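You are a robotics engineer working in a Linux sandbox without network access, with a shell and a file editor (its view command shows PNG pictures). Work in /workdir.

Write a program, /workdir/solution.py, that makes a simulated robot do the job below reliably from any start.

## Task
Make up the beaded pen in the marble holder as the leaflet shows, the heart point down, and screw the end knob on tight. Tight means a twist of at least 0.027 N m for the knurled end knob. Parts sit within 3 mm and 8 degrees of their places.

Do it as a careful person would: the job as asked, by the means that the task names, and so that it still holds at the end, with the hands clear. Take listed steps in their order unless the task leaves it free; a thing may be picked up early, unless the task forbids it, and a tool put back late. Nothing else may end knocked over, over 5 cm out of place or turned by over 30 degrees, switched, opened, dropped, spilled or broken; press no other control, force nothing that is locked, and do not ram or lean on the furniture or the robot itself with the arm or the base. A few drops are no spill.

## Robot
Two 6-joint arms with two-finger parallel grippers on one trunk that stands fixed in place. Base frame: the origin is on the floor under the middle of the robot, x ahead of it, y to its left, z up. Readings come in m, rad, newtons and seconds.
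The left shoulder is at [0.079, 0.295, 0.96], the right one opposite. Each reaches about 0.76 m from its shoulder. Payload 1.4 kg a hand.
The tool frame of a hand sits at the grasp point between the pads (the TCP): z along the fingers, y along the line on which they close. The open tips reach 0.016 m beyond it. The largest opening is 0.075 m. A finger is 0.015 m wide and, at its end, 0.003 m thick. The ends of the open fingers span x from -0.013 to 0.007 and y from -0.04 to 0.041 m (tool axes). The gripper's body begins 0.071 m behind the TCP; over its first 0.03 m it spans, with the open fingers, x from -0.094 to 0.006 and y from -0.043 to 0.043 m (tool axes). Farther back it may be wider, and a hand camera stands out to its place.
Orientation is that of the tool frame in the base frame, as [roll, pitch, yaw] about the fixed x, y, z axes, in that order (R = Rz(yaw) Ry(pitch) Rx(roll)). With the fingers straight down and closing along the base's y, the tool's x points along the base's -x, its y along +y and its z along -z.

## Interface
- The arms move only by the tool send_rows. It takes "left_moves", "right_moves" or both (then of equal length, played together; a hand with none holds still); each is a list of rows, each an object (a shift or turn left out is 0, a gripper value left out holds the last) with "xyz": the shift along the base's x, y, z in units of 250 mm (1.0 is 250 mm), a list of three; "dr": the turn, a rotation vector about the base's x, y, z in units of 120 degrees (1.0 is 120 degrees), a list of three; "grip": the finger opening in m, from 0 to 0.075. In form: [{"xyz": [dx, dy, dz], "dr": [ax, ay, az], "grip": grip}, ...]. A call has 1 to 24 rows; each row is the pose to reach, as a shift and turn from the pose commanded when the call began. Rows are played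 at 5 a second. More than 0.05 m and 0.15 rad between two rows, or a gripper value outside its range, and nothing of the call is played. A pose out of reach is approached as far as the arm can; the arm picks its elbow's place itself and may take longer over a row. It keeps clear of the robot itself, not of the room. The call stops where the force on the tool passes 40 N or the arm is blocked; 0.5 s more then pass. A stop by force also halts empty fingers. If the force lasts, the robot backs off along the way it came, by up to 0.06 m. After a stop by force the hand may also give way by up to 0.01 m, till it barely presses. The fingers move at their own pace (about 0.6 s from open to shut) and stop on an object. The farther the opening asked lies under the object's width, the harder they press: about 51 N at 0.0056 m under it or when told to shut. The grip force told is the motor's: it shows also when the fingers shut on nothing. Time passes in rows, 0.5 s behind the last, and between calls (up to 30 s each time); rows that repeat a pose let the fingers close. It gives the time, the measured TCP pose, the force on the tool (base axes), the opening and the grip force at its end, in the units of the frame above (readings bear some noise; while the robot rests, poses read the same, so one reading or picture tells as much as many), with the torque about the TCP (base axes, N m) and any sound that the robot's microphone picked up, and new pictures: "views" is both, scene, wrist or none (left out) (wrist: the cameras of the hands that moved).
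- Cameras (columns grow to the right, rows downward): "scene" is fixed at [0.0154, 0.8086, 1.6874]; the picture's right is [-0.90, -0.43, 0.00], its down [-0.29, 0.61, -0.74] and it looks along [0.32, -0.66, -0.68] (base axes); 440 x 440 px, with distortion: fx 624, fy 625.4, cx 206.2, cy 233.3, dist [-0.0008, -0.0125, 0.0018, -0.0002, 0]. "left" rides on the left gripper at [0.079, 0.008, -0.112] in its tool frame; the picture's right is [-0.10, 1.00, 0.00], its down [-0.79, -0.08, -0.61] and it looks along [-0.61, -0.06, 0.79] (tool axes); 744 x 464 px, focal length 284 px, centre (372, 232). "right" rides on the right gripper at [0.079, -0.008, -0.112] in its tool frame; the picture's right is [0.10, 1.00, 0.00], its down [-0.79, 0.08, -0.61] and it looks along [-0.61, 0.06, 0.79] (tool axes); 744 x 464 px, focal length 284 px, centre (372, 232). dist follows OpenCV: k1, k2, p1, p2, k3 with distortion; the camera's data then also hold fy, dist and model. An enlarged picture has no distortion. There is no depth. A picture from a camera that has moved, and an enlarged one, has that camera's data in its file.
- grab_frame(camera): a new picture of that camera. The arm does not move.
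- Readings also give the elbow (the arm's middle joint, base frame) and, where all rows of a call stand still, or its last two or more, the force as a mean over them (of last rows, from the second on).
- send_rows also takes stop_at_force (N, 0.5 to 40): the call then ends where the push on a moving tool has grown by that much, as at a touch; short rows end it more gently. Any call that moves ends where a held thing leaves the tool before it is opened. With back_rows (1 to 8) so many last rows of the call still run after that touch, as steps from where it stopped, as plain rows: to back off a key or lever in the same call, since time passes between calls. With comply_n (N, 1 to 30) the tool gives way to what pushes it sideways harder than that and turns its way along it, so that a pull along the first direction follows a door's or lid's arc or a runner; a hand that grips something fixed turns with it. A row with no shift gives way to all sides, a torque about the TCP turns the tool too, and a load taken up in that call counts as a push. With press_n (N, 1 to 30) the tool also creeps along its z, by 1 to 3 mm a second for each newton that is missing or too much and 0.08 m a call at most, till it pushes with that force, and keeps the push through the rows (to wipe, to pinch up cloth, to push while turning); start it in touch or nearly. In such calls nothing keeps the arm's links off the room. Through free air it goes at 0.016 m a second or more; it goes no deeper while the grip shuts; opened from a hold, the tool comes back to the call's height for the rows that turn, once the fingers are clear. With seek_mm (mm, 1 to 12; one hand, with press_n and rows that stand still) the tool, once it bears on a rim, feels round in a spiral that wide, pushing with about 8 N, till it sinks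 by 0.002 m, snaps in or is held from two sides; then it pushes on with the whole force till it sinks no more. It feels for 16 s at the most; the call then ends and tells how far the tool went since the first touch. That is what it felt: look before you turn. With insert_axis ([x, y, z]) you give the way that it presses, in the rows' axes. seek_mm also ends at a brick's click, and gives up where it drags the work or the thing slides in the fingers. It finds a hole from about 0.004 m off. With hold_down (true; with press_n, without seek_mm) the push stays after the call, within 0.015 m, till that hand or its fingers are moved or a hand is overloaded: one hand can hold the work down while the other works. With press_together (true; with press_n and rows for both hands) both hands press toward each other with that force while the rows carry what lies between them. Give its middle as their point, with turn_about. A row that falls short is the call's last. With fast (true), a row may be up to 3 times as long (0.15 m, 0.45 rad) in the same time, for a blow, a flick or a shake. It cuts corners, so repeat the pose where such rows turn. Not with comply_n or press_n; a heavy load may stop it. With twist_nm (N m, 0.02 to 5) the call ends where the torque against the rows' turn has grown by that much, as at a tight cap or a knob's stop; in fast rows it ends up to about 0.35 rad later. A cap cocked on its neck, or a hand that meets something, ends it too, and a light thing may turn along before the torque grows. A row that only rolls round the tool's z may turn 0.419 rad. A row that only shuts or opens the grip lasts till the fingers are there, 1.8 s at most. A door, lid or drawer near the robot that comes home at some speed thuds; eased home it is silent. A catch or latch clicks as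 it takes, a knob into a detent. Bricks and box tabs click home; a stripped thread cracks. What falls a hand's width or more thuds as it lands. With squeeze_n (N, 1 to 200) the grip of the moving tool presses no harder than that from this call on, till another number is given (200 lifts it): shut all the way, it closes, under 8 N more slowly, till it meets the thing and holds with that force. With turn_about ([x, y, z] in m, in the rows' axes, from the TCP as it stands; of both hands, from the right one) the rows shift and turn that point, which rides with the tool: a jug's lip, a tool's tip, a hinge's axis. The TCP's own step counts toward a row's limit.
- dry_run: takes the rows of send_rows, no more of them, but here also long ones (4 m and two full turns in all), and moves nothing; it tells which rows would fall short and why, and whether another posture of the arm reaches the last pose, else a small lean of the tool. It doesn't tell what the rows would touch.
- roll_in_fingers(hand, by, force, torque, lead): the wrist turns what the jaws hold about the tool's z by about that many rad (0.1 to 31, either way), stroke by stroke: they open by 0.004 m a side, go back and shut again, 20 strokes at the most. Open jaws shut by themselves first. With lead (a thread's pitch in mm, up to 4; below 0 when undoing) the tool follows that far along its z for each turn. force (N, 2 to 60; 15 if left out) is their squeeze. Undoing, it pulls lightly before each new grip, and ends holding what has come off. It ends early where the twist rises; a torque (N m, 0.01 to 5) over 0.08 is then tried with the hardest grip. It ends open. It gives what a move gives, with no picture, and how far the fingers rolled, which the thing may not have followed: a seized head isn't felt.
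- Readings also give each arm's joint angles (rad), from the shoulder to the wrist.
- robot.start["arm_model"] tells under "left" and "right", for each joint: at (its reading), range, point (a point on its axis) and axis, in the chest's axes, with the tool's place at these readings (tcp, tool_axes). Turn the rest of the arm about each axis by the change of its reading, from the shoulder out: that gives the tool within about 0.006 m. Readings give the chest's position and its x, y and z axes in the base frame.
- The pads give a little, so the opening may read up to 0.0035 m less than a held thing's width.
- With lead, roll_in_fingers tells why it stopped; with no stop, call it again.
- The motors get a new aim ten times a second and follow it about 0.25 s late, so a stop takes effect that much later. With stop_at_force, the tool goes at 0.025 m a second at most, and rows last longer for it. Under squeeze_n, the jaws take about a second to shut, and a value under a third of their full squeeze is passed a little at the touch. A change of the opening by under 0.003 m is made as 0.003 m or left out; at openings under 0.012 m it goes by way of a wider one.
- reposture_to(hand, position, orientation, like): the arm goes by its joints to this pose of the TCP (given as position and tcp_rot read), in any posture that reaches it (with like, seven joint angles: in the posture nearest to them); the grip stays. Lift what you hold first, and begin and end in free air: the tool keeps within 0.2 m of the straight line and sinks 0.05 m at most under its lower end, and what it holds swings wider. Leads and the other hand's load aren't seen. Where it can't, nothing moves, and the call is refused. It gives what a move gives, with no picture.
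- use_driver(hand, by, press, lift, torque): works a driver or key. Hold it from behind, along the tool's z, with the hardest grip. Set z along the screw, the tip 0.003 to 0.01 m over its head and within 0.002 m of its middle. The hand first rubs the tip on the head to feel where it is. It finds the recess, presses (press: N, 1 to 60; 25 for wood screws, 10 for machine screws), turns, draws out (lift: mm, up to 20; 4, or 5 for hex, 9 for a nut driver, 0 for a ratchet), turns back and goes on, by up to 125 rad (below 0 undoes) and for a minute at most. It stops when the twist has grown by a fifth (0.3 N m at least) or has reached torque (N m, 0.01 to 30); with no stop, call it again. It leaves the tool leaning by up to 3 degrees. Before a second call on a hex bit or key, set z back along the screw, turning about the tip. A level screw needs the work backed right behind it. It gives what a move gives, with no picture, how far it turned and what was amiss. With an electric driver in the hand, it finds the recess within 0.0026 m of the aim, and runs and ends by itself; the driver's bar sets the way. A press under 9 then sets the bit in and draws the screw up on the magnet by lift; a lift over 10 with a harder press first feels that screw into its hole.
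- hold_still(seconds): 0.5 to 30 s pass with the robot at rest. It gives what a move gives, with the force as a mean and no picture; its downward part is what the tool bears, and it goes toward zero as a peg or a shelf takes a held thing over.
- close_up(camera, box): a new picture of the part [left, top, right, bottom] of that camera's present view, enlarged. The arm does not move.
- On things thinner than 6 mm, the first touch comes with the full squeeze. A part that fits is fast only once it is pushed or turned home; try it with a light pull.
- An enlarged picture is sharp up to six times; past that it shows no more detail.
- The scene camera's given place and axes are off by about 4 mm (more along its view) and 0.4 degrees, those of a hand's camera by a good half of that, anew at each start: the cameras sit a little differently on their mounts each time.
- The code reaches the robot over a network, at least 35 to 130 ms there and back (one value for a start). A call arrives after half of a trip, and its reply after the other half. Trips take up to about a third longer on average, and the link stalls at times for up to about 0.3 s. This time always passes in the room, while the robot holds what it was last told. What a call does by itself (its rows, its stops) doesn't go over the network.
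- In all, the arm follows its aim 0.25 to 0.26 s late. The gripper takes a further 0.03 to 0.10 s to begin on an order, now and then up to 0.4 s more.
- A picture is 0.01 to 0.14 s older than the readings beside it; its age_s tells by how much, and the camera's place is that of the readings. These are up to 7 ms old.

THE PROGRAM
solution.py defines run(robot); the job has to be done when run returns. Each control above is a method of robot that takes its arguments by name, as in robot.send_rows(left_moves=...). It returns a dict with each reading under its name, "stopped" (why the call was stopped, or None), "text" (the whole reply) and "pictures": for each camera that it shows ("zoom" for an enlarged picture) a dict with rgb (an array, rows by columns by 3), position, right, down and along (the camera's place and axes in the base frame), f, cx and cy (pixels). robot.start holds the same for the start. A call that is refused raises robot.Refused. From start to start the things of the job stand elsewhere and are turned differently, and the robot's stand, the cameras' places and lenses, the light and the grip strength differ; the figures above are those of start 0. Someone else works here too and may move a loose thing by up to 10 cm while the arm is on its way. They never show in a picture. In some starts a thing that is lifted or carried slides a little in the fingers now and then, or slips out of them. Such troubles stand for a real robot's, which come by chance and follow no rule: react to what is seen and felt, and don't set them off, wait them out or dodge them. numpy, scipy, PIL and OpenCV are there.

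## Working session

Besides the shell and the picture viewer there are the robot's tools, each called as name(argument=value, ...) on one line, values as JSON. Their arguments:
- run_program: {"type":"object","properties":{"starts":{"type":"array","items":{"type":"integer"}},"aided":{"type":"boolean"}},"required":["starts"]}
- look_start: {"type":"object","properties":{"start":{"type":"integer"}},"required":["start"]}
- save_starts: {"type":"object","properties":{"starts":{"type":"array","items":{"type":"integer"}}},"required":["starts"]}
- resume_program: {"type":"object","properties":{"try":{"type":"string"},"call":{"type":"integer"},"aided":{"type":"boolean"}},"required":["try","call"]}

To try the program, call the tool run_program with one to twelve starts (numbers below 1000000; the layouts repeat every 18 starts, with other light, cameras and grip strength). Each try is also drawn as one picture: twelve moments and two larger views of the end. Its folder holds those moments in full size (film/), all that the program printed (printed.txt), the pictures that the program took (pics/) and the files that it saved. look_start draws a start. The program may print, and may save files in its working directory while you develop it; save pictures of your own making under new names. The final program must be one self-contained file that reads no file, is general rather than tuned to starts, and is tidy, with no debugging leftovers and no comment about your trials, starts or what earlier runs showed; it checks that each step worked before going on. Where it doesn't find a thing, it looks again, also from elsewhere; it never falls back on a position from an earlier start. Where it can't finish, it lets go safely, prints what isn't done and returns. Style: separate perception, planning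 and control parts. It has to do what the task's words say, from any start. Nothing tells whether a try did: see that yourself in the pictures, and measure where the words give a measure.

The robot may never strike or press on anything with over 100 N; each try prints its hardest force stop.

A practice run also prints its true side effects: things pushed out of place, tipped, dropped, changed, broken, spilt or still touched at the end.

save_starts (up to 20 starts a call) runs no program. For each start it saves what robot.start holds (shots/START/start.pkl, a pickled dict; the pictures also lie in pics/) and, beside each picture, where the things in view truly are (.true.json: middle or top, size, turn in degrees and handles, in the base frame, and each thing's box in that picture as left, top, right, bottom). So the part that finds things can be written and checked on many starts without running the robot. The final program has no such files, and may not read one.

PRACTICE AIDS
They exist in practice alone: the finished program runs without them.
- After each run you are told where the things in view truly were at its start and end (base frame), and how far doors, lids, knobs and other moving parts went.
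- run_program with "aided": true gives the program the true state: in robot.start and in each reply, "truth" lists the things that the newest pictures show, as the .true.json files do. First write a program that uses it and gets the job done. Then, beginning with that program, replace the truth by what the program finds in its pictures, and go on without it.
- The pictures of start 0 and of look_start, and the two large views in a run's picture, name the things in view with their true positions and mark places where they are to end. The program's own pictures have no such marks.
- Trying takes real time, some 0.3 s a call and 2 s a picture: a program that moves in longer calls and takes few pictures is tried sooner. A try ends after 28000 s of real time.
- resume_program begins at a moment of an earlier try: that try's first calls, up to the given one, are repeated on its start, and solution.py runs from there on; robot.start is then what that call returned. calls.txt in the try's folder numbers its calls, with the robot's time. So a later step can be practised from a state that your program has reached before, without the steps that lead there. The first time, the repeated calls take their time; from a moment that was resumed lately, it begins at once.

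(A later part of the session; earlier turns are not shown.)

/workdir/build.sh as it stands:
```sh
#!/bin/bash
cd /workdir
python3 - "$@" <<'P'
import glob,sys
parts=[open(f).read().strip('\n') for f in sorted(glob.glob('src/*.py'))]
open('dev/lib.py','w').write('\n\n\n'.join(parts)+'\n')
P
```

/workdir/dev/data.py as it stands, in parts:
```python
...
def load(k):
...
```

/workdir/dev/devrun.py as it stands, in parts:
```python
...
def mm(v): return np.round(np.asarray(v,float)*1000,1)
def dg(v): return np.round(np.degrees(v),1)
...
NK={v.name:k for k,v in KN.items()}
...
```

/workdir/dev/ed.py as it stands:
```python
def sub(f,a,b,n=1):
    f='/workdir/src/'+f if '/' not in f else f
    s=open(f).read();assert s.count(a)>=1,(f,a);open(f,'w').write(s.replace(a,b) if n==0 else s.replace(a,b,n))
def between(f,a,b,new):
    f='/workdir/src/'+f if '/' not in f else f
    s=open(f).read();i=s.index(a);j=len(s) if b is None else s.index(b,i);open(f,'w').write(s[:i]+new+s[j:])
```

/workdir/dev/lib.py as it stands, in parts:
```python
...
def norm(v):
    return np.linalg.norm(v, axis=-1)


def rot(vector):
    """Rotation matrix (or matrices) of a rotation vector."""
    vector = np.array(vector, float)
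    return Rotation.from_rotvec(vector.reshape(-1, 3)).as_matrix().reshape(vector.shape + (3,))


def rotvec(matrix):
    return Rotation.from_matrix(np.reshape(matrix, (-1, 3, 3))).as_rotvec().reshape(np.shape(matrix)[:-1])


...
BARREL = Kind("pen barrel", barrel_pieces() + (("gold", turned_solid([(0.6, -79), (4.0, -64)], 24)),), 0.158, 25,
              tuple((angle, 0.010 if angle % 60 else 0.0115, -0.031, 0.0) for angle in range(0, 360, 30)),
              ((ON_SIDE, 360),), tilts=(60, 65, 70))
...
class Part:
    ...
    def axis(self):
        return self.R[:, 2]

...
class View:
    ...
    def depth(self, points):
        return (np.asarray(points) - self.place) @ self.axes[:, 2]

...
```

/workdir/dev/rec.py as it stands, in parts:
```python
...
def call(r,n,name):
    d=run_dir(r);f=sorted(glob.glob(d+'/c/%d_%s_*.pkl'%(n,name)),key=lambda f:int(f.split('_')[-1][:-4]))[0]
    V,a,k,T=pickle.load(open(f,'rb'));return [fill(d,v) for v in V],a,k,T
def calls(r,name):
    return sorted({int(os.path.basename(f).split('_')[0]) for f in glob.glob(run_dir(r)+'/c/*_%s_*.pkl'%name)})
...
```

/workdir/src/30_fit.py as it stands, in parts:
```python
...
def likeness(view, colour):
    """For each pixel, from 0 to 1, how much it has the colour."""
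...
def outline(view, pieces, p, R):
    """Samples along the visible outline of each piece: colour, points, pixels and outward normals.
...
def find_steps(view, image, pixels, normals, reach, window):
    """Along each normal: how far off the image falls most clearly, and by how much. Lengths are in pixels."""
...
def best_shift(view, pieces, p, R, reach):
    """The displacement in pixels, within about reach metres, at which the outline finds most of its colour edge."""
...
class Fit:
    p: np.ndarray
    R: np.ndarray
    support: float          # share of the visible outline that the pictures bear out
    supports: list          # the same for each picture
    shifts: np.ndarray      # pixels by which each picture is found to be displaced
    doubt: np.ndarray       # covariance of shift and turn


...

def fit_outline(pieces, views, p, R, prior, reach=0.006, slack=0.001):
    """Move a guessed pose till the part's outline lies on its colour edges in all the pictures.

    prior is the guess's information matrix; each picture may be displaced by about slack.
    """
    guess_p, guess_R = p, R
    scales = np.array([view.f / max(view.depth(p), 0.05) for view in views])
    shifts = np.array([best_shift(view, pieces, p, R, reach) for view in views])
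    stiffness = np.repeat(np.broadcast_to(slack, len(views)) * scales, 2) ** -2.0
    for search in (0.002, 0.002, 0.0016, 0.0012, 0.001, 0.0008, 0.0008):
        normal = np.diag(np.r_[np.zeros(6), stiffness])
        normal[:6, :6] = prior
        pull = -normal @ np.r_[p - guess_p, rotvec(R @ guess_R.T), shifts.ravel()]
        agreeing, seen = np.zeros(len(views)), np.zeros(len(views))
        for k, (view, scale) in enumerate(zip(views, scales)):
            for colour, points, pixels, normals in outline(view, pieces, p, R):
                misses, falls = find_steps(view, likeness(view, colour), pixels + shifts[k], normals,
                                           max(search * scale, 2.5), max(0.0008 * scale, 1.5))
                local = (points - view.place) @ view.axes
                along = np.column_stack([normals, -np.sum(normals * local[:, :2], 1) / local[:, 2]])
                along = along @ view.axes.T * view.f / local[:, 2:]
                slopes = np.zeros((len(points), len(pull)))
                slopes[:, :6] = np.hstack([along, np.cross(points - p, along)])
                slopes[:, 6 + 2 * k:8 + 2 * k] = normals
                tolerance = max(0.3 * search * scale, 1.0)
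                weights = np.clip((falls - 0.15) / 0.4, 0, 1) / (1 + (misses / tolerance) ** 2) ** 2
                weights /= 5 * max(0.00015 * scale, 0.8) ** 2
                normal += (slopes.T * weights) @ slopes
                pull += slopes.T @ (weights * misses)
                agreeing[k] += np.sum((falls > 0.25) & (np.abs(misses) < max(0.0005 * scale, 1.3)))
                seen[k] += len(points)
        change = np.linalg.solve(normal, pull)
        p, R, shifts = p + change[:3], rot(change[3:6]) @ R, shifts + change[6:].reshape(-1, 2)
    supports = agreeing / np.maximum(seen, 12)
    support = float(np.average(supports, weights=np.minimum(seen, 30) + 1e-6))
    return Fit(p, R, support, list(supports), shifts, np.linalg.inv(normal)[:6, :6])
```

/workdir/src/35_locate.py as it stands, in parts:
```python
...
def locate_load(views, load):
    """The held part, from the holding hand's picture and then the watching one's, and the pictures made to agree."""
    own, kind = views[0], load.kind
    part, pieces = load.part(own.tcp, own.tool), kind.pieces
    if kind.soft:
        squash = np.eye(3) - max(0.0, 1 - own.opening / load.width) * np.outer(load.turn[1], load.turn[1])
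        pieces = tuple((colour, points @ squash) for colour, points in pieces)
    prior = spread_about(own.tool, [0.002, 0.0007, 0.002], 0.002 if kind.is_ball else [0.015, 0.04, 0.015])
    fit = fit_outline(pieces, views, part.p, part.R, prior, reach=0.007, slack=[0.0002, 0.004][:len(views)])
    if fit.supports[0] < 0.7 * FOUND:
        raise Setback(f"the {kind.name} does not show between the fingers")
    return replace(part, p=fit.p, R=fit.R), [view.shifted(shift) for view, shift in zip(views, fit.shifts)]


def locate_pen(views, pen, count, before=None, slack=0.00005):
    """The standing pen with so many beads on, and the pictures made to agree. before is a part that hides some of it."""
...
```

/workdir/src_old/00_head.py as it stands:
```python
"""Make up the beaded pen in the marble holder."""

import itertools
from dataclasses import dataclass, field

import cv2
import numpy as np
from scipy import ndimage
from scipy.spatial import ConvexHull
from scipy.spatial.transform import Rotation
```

View /workdir/a.png

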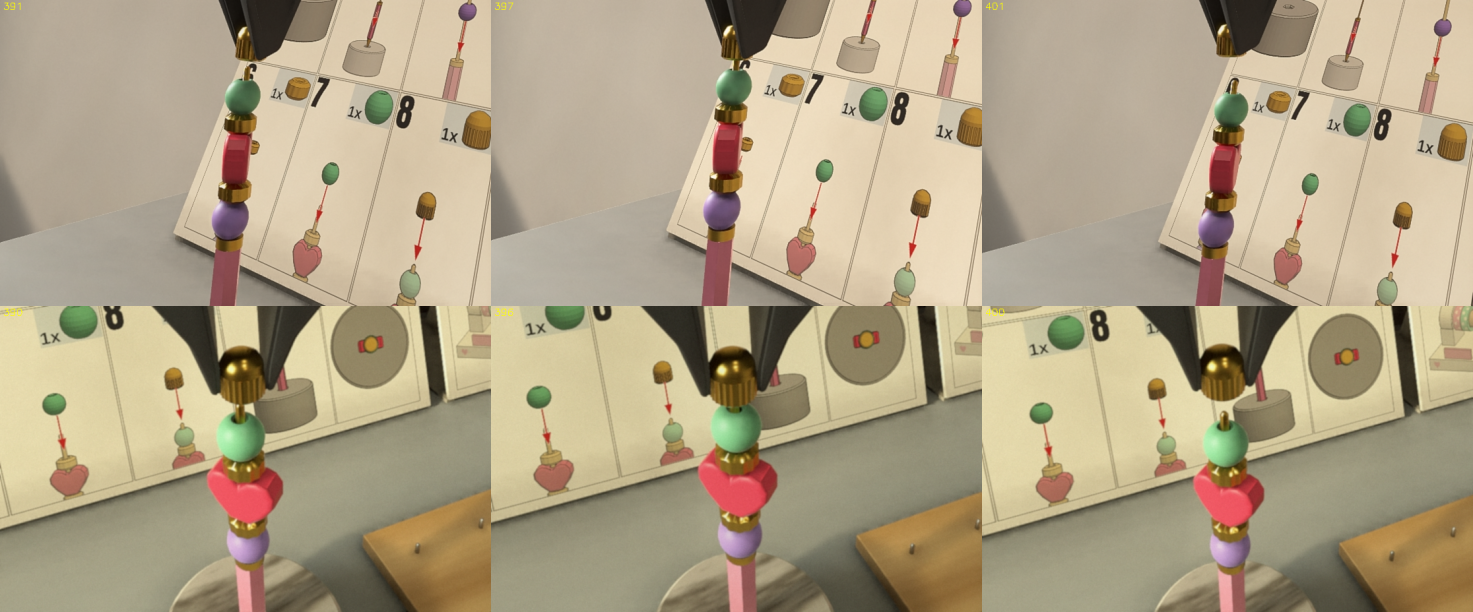

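```bash
cd /workdir && python3 - <<'E'
import sys;sys.path.insert(0,'dev')
from ed import *
f='30_fit.py'
between(f,'def fit_outline',None,'''def fit_outline(pieces, views, p, R, prior, reach=0.006, slack=0.001):
    """Move a guessed pose till the part's outline lies on its colour edges in all the pictures.

    prior is the guess's information matrix. Each picture may be displaced by about slack, and blur and shading
    may make the part look a little fatter or leaner in it.
    """
    guess_p, guess_R = p, R
    scales = np.array([view.f / max(view.depth(p), 0.05) for view in views])
    flaws = np.array([(*best_shift(view, pieces, p, R, reach), 0.0) for view in views])     # shift and swell, in pixels
    spreads = np.column_stack([slack * scales, slack * scales, 0.0002 * scales])
    for search in (0.002, 0.002, 0.0016, 0.0012, 0.001, 0.0008, 0.0008):
        normal = np.diag(np.r_[np.zeros(6), spreads.ravel() ** -2.0])
        normal[:6, :6] = prior
        pull = -normal @ np.r_[p - guess_p, rotvec(R @ guess_R.T), flaws.ravel()]
        agreeing, seen = np.zeros(len(views)), np.zeros(len(views))
        for k, (view, scale) in enumerate(zip(views, scales)):
            for colour, points, pixels, normals in outline(view, pieces, p, R):
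                misses, falls = find_steps(view, likeness(view, colour), pixels + flaws[k, :2] + flaws[k, 2] * normals,
                                           normals, max(search * scale, 2.5), max(0.0008 * scale, 1.5))
                local = (points - view.place) @ view.axes
                along = np.column_stack([normals, -np.sum(normals * local[:, :2], 1) / local[:, 2]])
                along = along @ view.axes.T * view.f / local[:, 2:]
                slopes = np.zeros((len(points), len(pull)))
                slopes[:, :6] = np.hstack([along, np.cross(points - p, along)])
                slopes[:, 6 + 3 * k:8 + 3 * k], slopes[:, 8 + 3 * k] = normals, 1.0
                tolerance = max(0.3 * search * scale, 1.0)
                weights = np.clip((falls - 0.15) / 0.4, 0, 1) / (1 + (misses / tolerance) ** 2) ** 2
                weights /= 5 * max(0.00015 * scale, 0.8) ** 2
                normal += (slopes.T * weights) @ slopes
                pull += slopes.T @ (weights * misses)
                agreeing[k] += np.sum((falls > 0.25) & (np.abs(misses) < max(0.0005 * scale, 1.3)))
                seen[k] += len(points)
        change = np.linalg.solve(normal, pull)
        p, R, flaws = p + change[:3], rot(change[3:6]) @ R, flaws + change[6:].reshape(-1, 3)
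        flaws[:, 2] = np.clip(flaws[:, 2], -2 * spreads[:, 2], 2 * spreads[:, 2])
    supports = agreeing / np.maximum(seen, 12)
    support = float(np.average(supports, weights=np.minimum(seen, 30) + 1e-6))
    return Fit(p, R, support, list(supports), flaws[:, :2])
''')
sub(f,'''    doubt: np.ndarray       # covariance of shift and turn
''','')
sub('35_locate.py','slack=[0.0002, 0.004][:len(views)]','slack=[0.0002, 0.002]')
E
./build.sh; cat > dev/an2.py <<'E'
from rec import *
def toff(kind,p,T):
    t=min(T[NK[kind.name]],key=lambda t:norm(np.array(t['centre'])-p));return mm(p-t['centre']),t['tilt']
r=sys.argv[1];load=None
for n in calls(r,'locate_load'):
    if n>int(sys.argv[2]): break
    V,a,k,T=call(r,n,'locate_load')
    if load is None or load.kind is not a[0].kind or n-last>20: load=a[0];print(load.kind.name);pen=None
    last=n;p,W=locate_load(V,load);load.offset,load.turn=(p.p-V[0].tcp)@V[0].tool,V[0].tool.T@p.R
    s=''
    if load.kind is not BARREL:
        _,a,k,_=call(r,n,'locate_pen');pen=locate_pen(W,pen or a[0],a[1],p)[0];s=(toff(BARREL,pen.p,T),dg(pen.axis[:2]))
    print(n,mm(load.offset),*toff(load.kind,p.p,T),dg(p.axis[:2]),(W[1].centre-V[1].centre),*s)
E
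python3 dev/an2.py 27 420; python3 dev/an2.py 26 270
```

```text
green bead
346 [ 3.4  0.1 13.6] [-2.8  4.  -5. ] 2 [-1.2  0.1] [-2.7  5.6] (array([-4.2,  3.8, -5.3]), 2) [-1.1 -0. ]
350 [ 3.4  0.1 13.8] [-2.3  4.1 -4.9] 2 [-1.1  0.1] [-2.   5.5] (array([-3.6,  4.2, -5.1]), 2) [-1.2 -0.1]
353 [ 3.5  0.1 13.8] [-2.7  3.3 -4.7] 1 [-1.  -0.1] [-1.7  6.6] (array([-4.1,  3.6, -5.1]), 2) [-1.1  0.1]
356 [ 3.4  0.1 13.8] [-2.3  3.6 -5.2] 1 [-0.9  0.1] [-1.9  7.1] (array([-4.2,  3.9, -5.1]), 2) [-1.  -0.2]
end knob
380 [ 1.   0.  10.4] [-0.9  4.  -4.4] 1 [-0.8  0.2] [4.4 4.9] (array([-1.6,  3.3, -6.1]), 2) [-1.7  0.2]
385 [ 0.8 -0.1 10.6] [-0.9  3.3 -4.6] 2 [-1.5  0.3] [1.6 6.2] (array([-2.6,  3.4, -5.9]), 2) [-1.3  0.3]
391 [ 0.8 -0.  10.8] [-1.5  3.6 -4.8] 1 [-0.9  0.3] [1.7 6.3] (array([-2.7,  3.7, -6.1]), 2) [-1.1  1. ]
397 [ 0.9 -0.1 10.9] [-1.7  2.8 -5. ] 3 [-0.4  0.9] [2.2 5.3] (array([-2.4,  2.9, -5.7]), 3) [-2.3  1. ]
401 [ 0.7  0.  11.2] [-0.5  3.7 -4.8] 6 [-2.1  1.2] [1.1 5.8] (array([-2.4,  3.6, -5.9]), 1) [-0.2  0.3]
403 [ 0.6 -0.  11.4] [-0.4  3.6 -5.9] 6 [-2.1  1.2] [1.7 6.1] (array([-2.2,  3.6, -6.2]), 1) [-0.1  0.3]
409 [ 0.6 -0.  11.4] [-0.8  3.9 -6.4] 3 [1.  0.4] [0.8 6.9] (array([-2.2,  4.3, -6.7]), 1) [-0.2  0.3]
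415 [ 0.6 -0.1 11.5] [-1.1  3.9 -5.3] 2 [0.7 0.3] [0.8 6.2] (array([-2.4,  3.9, -6.2]), 1) [-0.   0.5]
419 [ 0.7 -0.1 11.1] [-1.4  2.8 -5.3] 2 [0.8 0.4] [2.  6.4] (array([-2.5,  3.8, -6.1]), 2) [-0.5  0.6]
pen barrel
68 [-29.1   0.3  -1.4] [-1.9  5.5 -4.3] 0 [0.4 0.1] [-7.8  0.3]
74 [-28.5   0.3  -0.1] [-2.5  2.7 -5.9] 1 [-0.1  0. ] [-1.9  5. ]
80 [-28.9   0.4   0.3] [-2.2  2.8 -5.1] 1 [0.  0.1] [-2.   8.4]
83 [-28.5   0.3   0. ] [-3.4  2.8 -6.2] 1 [ 0.3 -0.7] [-3.5 10.2]
purple bead
112 [ 5.1  0.5 11.6] [-0.4  3.1 -3.7] 1 [ 0.4 -1.4] [-2.   0.1] (array([-2.5,  4. , -5.5]), 1) [ 0.4 -1.5]
116 [ 5.3  0.7 11.7] [-0.1  2.5 -4.2] 1 [ 1.  -1.2] [-1.5  0.3] (array([-2. ,  3.1, -5. ]), 1) [ 0.2 -1.4]
122 [ 5.4  0.6 11.4] [-1.1  3.5 -5. ] 2 [ 0.9 -0.9] [-1.   3.2] (array([-2.6,  4.2, -5.5]), 2) [-0.5 -1.4]
128 [ 5.3  0.5 11.4] [-1.2  2.9 -4.5] 1 [-0.4 -1.3] [-0.7  2.2] (array([-3.1,  3.1, -6. ]), 2) [-0.9 -1.4]
134 [ 5.3  0.5 11.4] [-2.1  3.8 -4.7] 1 [-0.4 -1.1] [-1.   2.2] (array([-3.2,  3.3, -5.7]), 2) [-0.9 -1.4]
137 [ 5.3  0.6 11.5] [-2.2  4.3 -4.7] 1 [-0.6 -1.1] [0.1 2.9] (array([-3.7,  4.9, -5.5]), 2) [-1.  -1.7]
gold spacer
162 [ 4.2  0.  16.7] [-2.3  5.  -3.8] 2 [-1.6 -1. ] [-4.2  3.7] (array([-3. ,  5. , -4.8]), 2) [-1.2 -0.1]
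168 [ 4.   0.1 17.1] [-1.6  4.1 -4.5] 3 [-2.2  0.8] [-2.6  4.7] (array([-3. ,  4.6, -5.3]), 2) [-1.  0.]
174 [ 4.   0.1 17.1] [-2.6  3.4 -4.5] 3 [-2.2  0.8] [-1.8  5.1] (array([-3.3,  3.9, -5.2]), 2) [-1. -0.]
180 [ 3.9  0.1 17.3] [-1.4  4.3 -4.5] 2 [-1.9  0.6] [-2.2  5.1] (array([-2.7,  4.5, -5.4]), 2) [-1.1 -0. ]
186 [ 4.   0.1 17.1] [-1.9  3.9 -4.6] 3 [-1.8  0.8] [-1.5  4.8] (array([-2.8,  3.7, -5.3]), 2) [-1.  -0.3]
189 [ 4.   0.1 17.1] [-2.6  3.7 -4.5] 2 [-1.2  0.1] [-1.4  3.9] (array([-3.4,  3.5, -4.8]), 2) [-1.2  0. ]
heart bead
227 [ 4.4  0.6 12.8] [ 0.1  2.8 -4.3] 1 [0.2 0.4] [ 2.1 -1. ] (array([-2.4,  2. , -4.9]), 2) [-0.8  0.2]
233 [ 4.2  0.7 13.2] [ 0.8  2.3 -4.2] 1 [0.7 1.3] [1.  1.6] (array([-1.1,  2.3, -6.1]), 2) [-1.1  0.2]
239 [ 4.2  0.7 13. ] [-1.7  4.5 -4.2] 1 [0.1 1.2] [-1.3  2. ] (array([-3.4,  3.8, -5. ]), 2) [-1.1  0.1]
245 [ 4.3  0.7 13. ] [-1.1  3.2 -3.5] 2 [-0.5  0.7] [-0.8  1.3] (array([-2.5,  3.8, -5. ]), 2) [-1.3 -0.2]
251 [ 4.3  0.7 12.9] [-1.5  4.2 -4.2] 2 [-0.5  0.6] [-0.3  2.7] (array([-3.7,  4.3, -4.9]), 2) [-1.2 -0.3]
257 [ 4.2  0.7 13. ] [-1.6  3.3 -4. ] 2 [-0.5  0.6] [0.1 0.2] (array([-2.7,  3.8, -5. ]), 2) [-1.4 -0.3]
263 [ 4.3  0.7 12.9] [-2.1  3.6 -4.2] 3 [-0.7  0.5] [-0.6  1.3] (array([-3.4,  4.3, -4.9]), 2) [-1.3 -0.3]
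266 [ 4.2  0.6 13. ] [-1.1  3.9 -4.8] 2 [-0.3  0.8] [1.1 1.7] (array([-3.4,  3. , -5.2]), 3) [-1.9  0. ]
```

```bash
cd /workdir; ls; ls src dev; wc -l src/*.py; cat build.sh; cat src/00_head.py src/10_geometry.py src/15_shapes.py
```

```text
a.png
b.png
build.sh
cache
dev
pics
runs
scenes0.png
scenes1.png
shots
solution.py
src
src_old
start0
tab.py
dev:
__pycache__
an1.py
an2.py
c1.py
c2.py
data.py
devrun.py
ed.py
exp1.py
f1.py
fit.py
grid.py
harness.py
kin.py
l1.py
lag.py
lib.py
m1.py
mkcal.py
o1.py
o2.py
p1.py
q.py
rb.py
rec.py
rect.py
s1.py
s2.py
sfm.py
sheet.py
t1.py
t2.py
t3.py
t4.py
t5.py
t6.py
t7.py
t8.py
t9.py
xp.py

src:
00_head.py
10_geometry.py
15_shapes.py
17_obstacles.py
20_calib.py
30_fit.py
32_survey.py
35_locate.py
40_plan.py
45_grasp.py
50_control.py
55_crew.py
57_screw.py
60_job.py
    22 src/00_head.py
   148 src/10_geometry.py
   120 src/15_shapes.py
   151 src/17_obstacles.py
   196 src/20_calib.py
   170 src/30_fit.py
   282 src/32_survey.py
   152 src/35_locate.py
   198 src/40_plan.py
   253 src/45_grasp.py
   182 src/50_control.py
   114 src/55_crew.py
    74 src/57_screw.py
   293 src/60_job.py
  2355 total
#!/bin/bash
cd /workdir
python3 - "$@" <<'P'
import glob,sys
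parts=[open(f).read().strip('\n') for f in sorted(glob.glob('src/*.py'))]
open('dev/lib.py','w').write('\n\n\n'.join(parts)+'\n')
P
"""Make up the beaded pen in the marble holder.

The hand cameras first calibrate both arms and map the table. Then one hand fetches each part while the
other hand's camera watches from the side, so that the part can be lined up with the socket or the rod.
"""

import copy
import functools
import itertools
from dataclasses import dataclass, field, replace

import cv2
import numpy as np
from scipy import ndimage
from scipy.sparse.csgraph import dijkstra
from scipy.spatial import ConvexHull
from scipy.spatial.distance import cdist
from scipy.spatial.transform import Rotation


class Setback(Exception):
    """A step did not work out; a fresh look at the table may mend it."""
# =============================================================================
# Geometry
# =============================================================================

UP = np.array([0.0, 0.0, 1.0])
MOVING_JOINTS = [0, 1, 3, 4, 5, 6]      # the readings list a seventh joint that is fixed


def unit(v):
    v = np.asarray(v, float)
    return v / np.maximum(np.linalg.norm(v, axis=-1, keepdims=True), 1e-12)


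def norm(v):
    return np.linalg.norm(v, axis=-1)


def rot(vector):
    """Rotation matrix (or matrices) of a rotation vector."""
    vector = np.array(vector, float)
    return Rotation.from_rotvec(vector.reshape(-1, 3)).as_matrix().reshape(vector.shape + (3,))


def rotvec(matrix):
    return Rotation.from_matrix(np.reshape(matrix, (-1, 3, 3))).as_rotvec().reshape(np.shape(matrix)[:-1])


def spin(yaw):
    """Rotation (or rotations) about the upright."""
    return rot(np.multiply.outer(yaw, UP))


def apply(R, v):
    """Each vector turned by its rotation."""
    return np.einsum("...ij,...j->...i", R, v)


def wrap(angle, period=2 * np.pi):
    return (angle + period / 2) % period - period / 2


def heading(v):
    return np.arctan2(v[..., 1], v[..., 0])


def level(angle):
    """Horizontal unit vector with that heading."""
    return np.stack([np.cos(angle), np.sin(angle), np.zeros_like(angle)], axis=-1)


def angle_between(a, b):
    return np.arccos(np.clip(np.sum(unit(a) * unit(b), axis=-1), -1, 1))


def turn_onto(a, b):
    """The smallest rotation that takes direction a to direction b."""
    axis = np.cross(a, b)
    if norm(axis) < 1e-9:
        axis = frame_around(a)[:, 0]
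    return rot(unit(axis) * angle_between(a, b))


def frame_around(axis):
    """A right-handed frame whose third column is the axis."""
    z = unit(axis)
    x = unit(np.cross([0.0, 1.0, 0.0] if abs(z[1]) < 0.9 else [1.0, 0.0, 0.0], z))
    return np.column_stack([x, np.cross(z, x), z])


def tool_rotation(yaw, tilt):
    """Fingers down with the camera behind, then tipped forward by tilt and headed along yaw."""
    return spin(yaw) @ rot(np.multiply.outer(tilt, [0, -1, 0])) @ np.diag([-1.0, 1.0, -1.0])


def combinations_of(*lists):
    """Arrays that run through every combination of the lists' items together."""
    picks = np.indices([len(items) for items in lists]).reshape(len(lists), -1)
    return [np.asarray(items)[pick] for items, pick in zip(lists, picks)]


def nearest_point(origins, directions):
    """The point that lies closest to all the given rays."""
    across = np.eye(3) - directions[:, :, None] * directions[:, None, :]
    return np.linalg.solve(across.sum(0) + 1e-12 * np.eye(3), np.einsum("nij,nj->i", across, origins))


class Chain:
    """Kinematics of one arm; every method takes a batch of joint vectors."""

    def __init__(self, start, side):
        model = start["arm_model"][side]
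        origin, axes = np.array(start["chest position"]), np.array(start["chest axes"])
        self.rest = np.array(model["at"])[MOVING_JOINTS]
        self.limits = np.array(model["range"])[MOVING_JOINTS]
        self.points = np.array(model["point"])[MOVING_JOINTS] @ axes + origin
        self.axes = unit(np.array(model["axis"])[MOVING_JOINTS] @ axes)
        self.tcp = np.array(model["tcp"]) @ axes + origin
        self.tool = rot(rotvec((np.array(model["tool_axes"]) @ axes).T))
        self.cross = np.cross(np.eye(3), self.axes[:, None, :])

    def forward(self, q):
        """TCP, tool rotation, joint points and joint axes."""
        turn = (np.asarray(q) - self.rest)[..., None, None]
        turns = np.eye(3) + np.sin(turn) * self.cross + (1 - np.cos(turn)) * (self.cross @ self.cross)
        R = np.broadcast_to(np.eye(3), turn.shape[:-3] + (3, 3))
        shift = np.zeros(turn.shape[:-3] + (3,))
        points, axes = [], []
        for j in range(6):
            points.append(R @ self.points[j] + shift)
            axes.append(R @ self.axes[j])
            R = R @ turns[..., j, :, :]
            shift = points[-1] - R @ self.points[j]
        return R @ self.tcp + shift, R @ self.tool, np.stack(points, -2), np.stack(axes, -2)

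    def pose(self, q):
        return self.forward(q)[:2]

    def jacobian(self, q):
        """TCP, tool rotation, and how the joints shift and turn the tool."""
        p, R, points, axes = self.forward(q)
        columns = np.concatenate([np.cross(axes, p[..., None, :] - points), axes], -1)
        return p, R, np.swapaxes(columns, -1, -2)

    def inverse(self, p, R, seed=None):
        """Joints for tool poses with the elbow up, and whether each pose is reached."""
        p = np.asarray(p, float)
        if seed is None:
            seed = np.zeros(p.shape[:-1] + (6,)) + [0.0, 0.5, 1.5, 0.7, np.pi / 2, 0.0]
            swing = heading(p - self.points[0]) - heading(self.points[3] - self.points[0])
            seed[..., 0] = self.rest[0] + swing * self.axes[0, 2]
        shape = p.shape[:-1]
        q = np.array(np.broadcast_to(seed, shape + (6,))).reshape(-1, 6)
        p, R = p.reshape(-1, 3), np.broadcast_to(R, shape + (3, 3)).reshape(-1, 3, 3)
        busy, misses = np.arange(len(p)), np.full(len(p), np.inf)
        for attempt in range(30):
            at, turned, jacobian = self.jacobian(q[busy])
            error = np.hstack([p[busy] - at, 0.3 * rotvec(R[busy] @ np.swapaxes(turned, 1, 2))])
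            gaining = (norm(error) > 1e-6) & ((norm(error) < 0.95 * misses[busy]) | (attempt < 8))
            misses[busy] = norm(error)
            busy, error, jacobian = busy[gaining], error[gaining], jacobian[gaining] * np.repeat([1, 0.3], 3)[:, None]
            if not len(busy):
                break
            transposed = np.swapaxes(jacobian, 1, 2)
            damping = (1e-8 + 0.02 * np.sum(error ** 2, 1))[:, None, None] * np.eye(6)
            step = np.linalg.solve(transposed @ jacobian + damping, transposed @ error[..., None])[..., 0]
            step /= np.maximum(1.0, np.abs(step).max(1, keepdims=True) / 0.5)
            q[busy] = np.clip(q[busy] + step, self.limits[:, 0] - 0.2, self.limits[:, 1] + 0.2)
        return q.reshape(shape + (6,)), misses.reshape(shape) < 1e-4
# =============================================================================
# Shapes of the parts, the hand and the things around them
# =============================================================================


def turned_solid(profile, sides=48):
    """Points on a solid of revolution about z, from (radius, z) pairs in mm."""
    ring = level(np.arange(sides) * 2 * np.pi / sides)
    return np.vstack([radius * ring + z * UP for radius, z in profile]) / 1000


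def dome(radius, base, rise, angles):
    return [(radius * np.cos(a), base + rise * np.sin(a)) for a in np.radians(angles)]


def heart_lobe(sign):
    """One convex half of the heart, whose faces look along y."""
    rim = np.array([(0, -10), (4.5, -10), (9.3, -5.0), (12.3, -0.5), (13, 3.5), (12.3, 6.8), (9.8, 9.3),
                    (6.3, 10), (2.8, 8.9), (0, 6.3)])
    face = rim + (rim[:, :1] > 0) * unit((5, 1) - rim) * 1.0
    return np.array([(sign * x, side * y, z) for outline, y in ((rim, 4.3), (face, 5.5))
                     for x, z in outline for side in (1, -1)]) / 1000


def barrel_pieces(foot=-64, rod_foot=9):
    """The barrel's six-sided body, collar and rod; foot and rod_foot tell in mm where they begin to show."""
    body = turned_solid([(4.6 if foot == -64 else 5.77, foot), (5.77, foot + 2), (5.77, 5)], 6)[:, [1, 0, 2]]
    return (("pink", body), ("gold", turned_solid([(5.5, 5), (5.5, 9)], 24)),
            ("gold", turned_solid([(1.3, rod_foot), (1.3, 78.4), (0.7, 79)], 16)))


def all_round(width, height=0.0):
    return tuple((angle, width, height, 0.0) for angle in range(0, 360, 15))


@dataclass(frozen=True, eq=False)
class Kind:
    """A sort of part. Its frame has z along the bore, pointing up in the finished pen."""

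    name: str
    pieces: tuple           # convex pieces of its outline, as (colour, points)
    height: float
    squeeze: float          # N
    grips: tuple            # (hand's heading in degrees, width between the pads, height on the part, drawback)
    rests: tuple            # ways to lie, as (turn from upright, degrees of yaw after which it looks the same)
    tilts: tuple = tuple(range(-30, 80, 5))     # degrees by which a hand may lean against the bore
    reversible: bool = False
    soft: bool = False

    @property
    def colour(self):
        return self.pieces[0][0]

    @property
    def points(self):
        return np.vstack([points for _, points in self.pieces])

    @property
    def is_ball(self):
        return self.pieces[0][1] is BALL


UPRIGHT, ON_SIDE = (0, 0, 0), (0, np.pi / 2, 0)
BALL = turned_solid(dome(8, 0, 8, np.linspace(-61, 61, 15)))
PURPLE = Kind("purple bead", (("purple", BALL),), 0.014, 1, all_round(0.016), ((UPRIGHT, 0),),
              reversible=True, soft=True)
GREEN = replace(PURPLE, name="green bead", pieces=(("green", BALL),))
SPACER = Kind("gold spacer", (("gold", turned_solid([(3.3, -4), (6.85, -2.3), (6.85, 2.3), (3.3, 4)])),),
              0.008, 5, all_round(0.014), ((UPRIGHT, 0), (ON_SIDE, 180)), reversible=True)
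HEART = Kind("heart bead", (("red", heart_lobe(1)), ("red", heart_lobe(-1))), 0.020, 1,
             ((0, 0.011, 0.0, 0.0), (180, 0.011, 0.0, 0.0), (90, 0.026, 0.0035, 0.6), (270, 0.026, 0.0035, 0.6)),
             ((UPRIGHT, 180), ((np.pi / 2, 0, 0), 360), ((0, 0.88, 0), 360), ((np.pi, 0, 0), 180)), soft=True)
KNOB = Kind("end knob", (("gold", turned_solid([(6.3, -8), (6.9, -7.4)] + dome(6.9, 1.5, 6.5, range(0, 90, 11)))),),
            0.016, 5, all_round(0.014, -0.003), ((UPRIGHT, 0), (ON_SIDE, 360)))
BARREL = Kind("pen barrel", barrel_pieces() + (("gold", turned_solid([(0.6, -79), (4.0, -64)], 24)),), 0.158, 25,
              tuple((angle, 0.010 if angle % 60 else 0.0115, -0.031, 0.0) for angle in range(0, 360, 30)),
              ((ON_SIDE, 360),), tilts=(60, 65, 70))
BEADS = (PURPLE, SPACER, HEART, SPACER, GREEN)      # from the collar up, as the leaflet shows them

PINK_MIDDLE, COLLAR_TOP, ROD_TOP = -0.0295, 0.009, 0.079     # in the barrel's frame
HOLDER_RADIUS, HOLDER_HEIGHT, SOCKET_DEPTH = 0.040, 0.044, 0.036
MOUTH_LEVEL, KNOB_SEAT = SOCKET_DEPTH - ROD_TOP, 0.083      # likewise, once the pen stands in the holder
HOLDER = turned_solid([(42, 2), (42, -44)])         # about the socket's mouth, a little enlarged


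def stack_top(count):
    """Height in the barrel's frame up to which so many beads fill the rod."""
    return COLLAR_TOP + sum(kind.height for kind in BEADS[:count])


def seat_of(kind, count):
    """Height in the barrel's frame at which a part's middle comes to rest over so many beads."""
    return KNOB_SEAT + 0.002 if kind is KNOB else stack_top(count) + kind.height / 2


def pen_pieces(count):
    """What shows of the pen in the holder with so many beads on. The heart spins freely, so it only hides things."""
    pieces = barrel_pieces(1000 * MOUTH_LEVEL, 1000 * stack_top(count))
    for k, kind in enumerate(BEADS[:count]):
        colour, points = (None, turned_solid([(6, -10), (13, 0), (13, 10)], 16)) if kind is HEART else kind.pieces[0]
        pieces += ((colour, points + (stack_top(k) + kind.height / 2) * UP),)
    return pieces


def hand_pieces(opening):
    """The fingers and the body of a hand, as convex point sets in its tool frame."""
    def slab(stations):
        return np.array([(x, y, z) for z, back, front, inner, outer in stations
                         for x in (back, front) for y in (inner, outer)]) / 1000

    stations = [(17, -5, 7, 0, 3), (-3, -23, 7, 0, 7), (-33, -50, 7, 0, 22), (-52, -94, 7, 0, 28)]
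    finger = [slab(pair) for pair in zip(stations, stations[1:])]
    fingers = [(piece + [0, opening / 2, 0]) * [1, side, 1] for side in (1, -1) for piece in finger]
    rail = slab([(-56, -94, 7, -46, 46), (-88, -94, 7, -46, 46)])
    motor = turned_solid([(31, -88), (31, -200)], 8) + [-0.044, 0, 0]
    return fingers + [rail, motor]


def fingertips(opening):
    return np.array([(x, side * (opening / 2 + 0.003), 0.017) for x in (-0.005, 0.007) for side in (1, -1)])
```

```bash
cd /workdir; cat src/50_control.py
```

```text
# =============================================================================
# Control
# =============================================================================

ROW_SHIFT, ROW_TURN, ROWS_PER_CALL = 0.25, np.radians(120), 24


class JointLag:
    """Running estimate of how far each joint trails its aim: a droop, and friction against the motion."""

    def __init__(self):
        self.state = np.column_stack([np.zeros(6), np.array([3.0, 10.0, 8.0, 4.5, 5.5, 6.0]) * 1e-3])
        self.doubt = np.array([np.diag([0.005, 0.3 * friction]) ** 2 for friction in self.friction])

    @property
    def droop(self):
        return self.state[:, 0]

    @property
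    def friction(self):
        return self.state[:, 1]

    def learn(self, directions, lags, travel):
        """One Kalman step from a move through free air."""
        self.doubt += np.diag([0.0007 + 0.012 * min(travel, 0.6), 0.0002 + 0.003 * min(travel, 0.6)]) ** 2
        for j in np.flatnonzero(directions):
            slope = np.array([1.0, directions[j]])
            gain = self.doubt[j] @ slope / (slope @ self.doubt[j] @ slope + 0.001 ** 2)
            self.state[j] += gain * np.clip(lags[j] - slope @ self.state[j], -0.015, 0.015)
            self.doubt[j] -= np.outer(gain, slope @ self.doubt[j])
        self.state[:] = np.clip(self.state, [-0.04, 0.001], [0.04, 0.025])


class Arm:
    """Moves one arm to true poses, making up for the friction and the play in its joints."""

    PLAY = np.array([2.5, 0.5, 0.0, 0.5, 1.8, 0.7]) * 1e-3      # rad by which a link trails its motor

    def __init__(self, robot, side):
        self.robot, self.side = robot, side
        self.model = ArmModel(robot.start, side)
        self.planner = Planner(self.model)
        self.joints = self.model.chain.rest.copy()
        self.read(robot.start)
        self.aim = self.motors.copy()
        self.lag = JointLag()
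        self.partner = self.load = None

    def read(self, reply):
        """Take in the readings; the tool's pose refines the coarsely given joint angles."""
        q = np.array(reply[self.side + "_joint angles"])[MOVING_JOINTS]
        p, R, jacobian = self.model.chain.jacobian(q)
        turned = Rotation.from_euler("xyz", reply[self.side + "_tcp_rot"]).as_matrix()
        slopes = np.vstack([np.eye(6), 6 * jacobian[:3], jacobian[3:]])
        misses = np.r_[np.zeros(6), 6 * (reply[self.side + "_position"] - p), rotvec(turned @ R.T)]
        self.motors = q + np.linalg.lstsq(slopes, misses, rcond=None)[0]
        self.joints = np.clip(self.joints, self.motors - self.PLAY, self.motors + self.PLAY)
        self.opening = reply[self.side + "_grip_width"]

    @property
    def pose(self):
        return self.model.pose(self.joints)

    def rows_for(self, aims):
        """Rows that lead the commanded pose through the joint aims."""
        from_p, from_R = self.model.chain.pose(self.aim)
        return [{"xyz": ((p - from_p) / ROW_SHIFT).tolist(), "dr": (rotvec(R @ from_R.T) / ROW_TURN).tolist()}
                for p, R in zip(*self.model.chain.pose(aims))]

    def subdivided(self, aims):
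        """The aims, with more in between where a row would be too long."""
        path = np.vstack([self.aim, aims])
        p, R = self.model.chain.pose(path)
        counts = np.maximum(norm(np.diff(p, axis=0)) / 0.043, norm(rotvec(R[1:] @ np.swapaxes(R[:-1], 1, 2))) / 0.135)
        return np.vstack([np.linspace(a, b, 2 + int(count))[1:] for a, b, count in zip(path, path[1:], counts)])

    def send(self, aims, grip=None, **options):
        """Play joint aims, one a row. Tells whether the twist that was asked for ended the move."""
        aims = self.subdivided(aims)
        for first in range(0, len(aims), ROWS_PER_CALL):
            batch = aims[first:first + ROWS_PER_CALL]
            rows = self.rows_for(batch)
            if grip is not None:
                rows[0]["grip"] = float(grip)
            reply = self.robot.send_rows(**{self.side + "_moves": rows}, **options)
            self.read(reply)
            self.partner.read(reply)
            fell_short = "out of reach" in reply["text"]
            self.aim = self.motors + fell_short * self.lag.droop if reply["stopped"] or fell_short else batch[-1]
            if self.load and self.opening < 0.5 * self.load.width:
                kind, self.load = self.load.kind, None
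                raise Setback(f"the {kind.name} has slipped out of the fingers")
            if "torque grew" in (reply["stopped"] or ""):
                return True
            if reply["stopped"] or fell_short:
                raise Setback(f"the {self.side} arm did not get through: {reply['stopped'] or 'out of reach'}")
        return False

    def follow(self, path, free=True, **options):
        """Run through joint vectors, leading each joint by its friction, and come to rest without strain.

        A move through free air also teaches how much the arm droops here.
        """
        path = np.array(path)
        lead, leads, at = np.zeros(6), [], self.joints
        for q in path:
            moving = np.abs(q - at) > 0.0008
            lead, at = np.where(moving, np.sign(q - at), lead), np.where(moving, q, at)
            leads.append(lead)
        aims = list(path + self.lag.droop + np.array(leads) * (self.lag.friction + self.PLAY))
        eased = aims[-1] - 0.7 * lead * self.lag.friction
        before = self.motors
        twisted = self.send(aims + [aims[-1], aims[-1], eased], **options)
        if free:
            self.lag.learn(lead, aims[-1] - self.motors, np.abs(self.motors - before).max())
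        return twisted

    def swing_to(self, target):
        """Run the joints straight to a posture, easing in and out."""
        p, R = self.model.pose(np.linspace(self.joints, target, 12))
        length = norm(np.diff(p, axis=0)).max() * 11
        angle = norm(rotvec(R[1:] @ np.swapaxes(R[:-1], 1, 2))).max() * 11
        count = int(np.ceil(max(length / 0.035, angle / 0.11, 1e-3)))
        shares = np.r_[0.4, np.ones(count - 1), 0.45, 0.15] if count > 2 else np.ones(count)
        self.follow(self.joints + (np.cumsum(shares) / shares.sum())[:, None] * (target - self.joints))

    def move(self, p, R, step=0.02, pivot=(0, 0, 0), **options):
        """Carry the tool to a pose, with the pivot (a point in its frame) going straight."""
        at, turned = self.pose
        start, end, swing = at + turned @ pivot, p + R @ pivot, rotvec(R @ turned.T)
        count = int(np.ceil(max(norm(end - start) / step, norm(swing) / 0.1, 1e-3)))
        shares = np.arange(1, count + 1)[:, None] / count
        turns = rot(shares * swing) @ turned
        path, reached = self.model.joints_for(start + shares * (end - start) - turns @ pivot, turns, self.joints)
        if not reached.all():
            raise Setback(f"the {self.side} arm cannot reach there")
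        return self.follow(path, **options)

    def settle(self, p, R, tolerance=0.0007, tries=4):
        """Go to a pose through free air, and correct what it is missed by."""
        for _ in range(tries):
            at, turned = self.pose
            if norm(at - p) < tolerance and norm(rotvec(turned @ R.T)) < 0.015:
                break
            self.move(p, R)

    def shift(self, by, **options):
        p, R = self.pose
        self.move(p + by, R, **options)

    def open(self, opening):
        """Set the fingers apart, which lets go of any load."""
        self.load = None
        if abs(opening - self.opening) > 0.002:
            self.send([self.aim] * 4, grip=min(opening, FULL_OPENING))

    def shut(self, squeeze):
        """Close the fingers till they rest on something or on each other."""
        self.send([self.aim] * 7, grip=0.0, squeeze_n=squeeze)
        for _ in range(4):
            before = self.opening
            self.send([self.aim] * 2)
            if before - self.opening < 0.0004:
                break

    def view(self, picture=None):
        return View(self.model, self.joints, self.opening, picture, (*self.partner.pose, self.partner.opening))

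    def look(self):
        """A whole picture of the hand's camera."""
        return self.view(self.robot.grab_frame(camera=self.side)["pictures"][self.side])

    def zoom(self, points, margin=0.0):
        """An enlarged picture that takes in the given points, with a margin in metres around them."""
        whole = self.view()
        points = np.atleast_2d(points)
        pixels = whole.project(points)
        extent = np.ptp(pixels, axis=0) + 2 * margin * whole.f / max(whole.depth(points).min(), 0.05)
        size = whole.size * np.clip(np.max(extent / whole.size), 1 / 6, 1)
        corner = np.clip((pixels.min(0) + pixels.max(0) - size) / 2, 0, whole.size - size)
        box = np.round(np.r_[corner, corner + size]).astype(int).tolist()
        return self.view(self.robot.close_up(camera=self.side, box=box)["pictures"]["zoom"])
```

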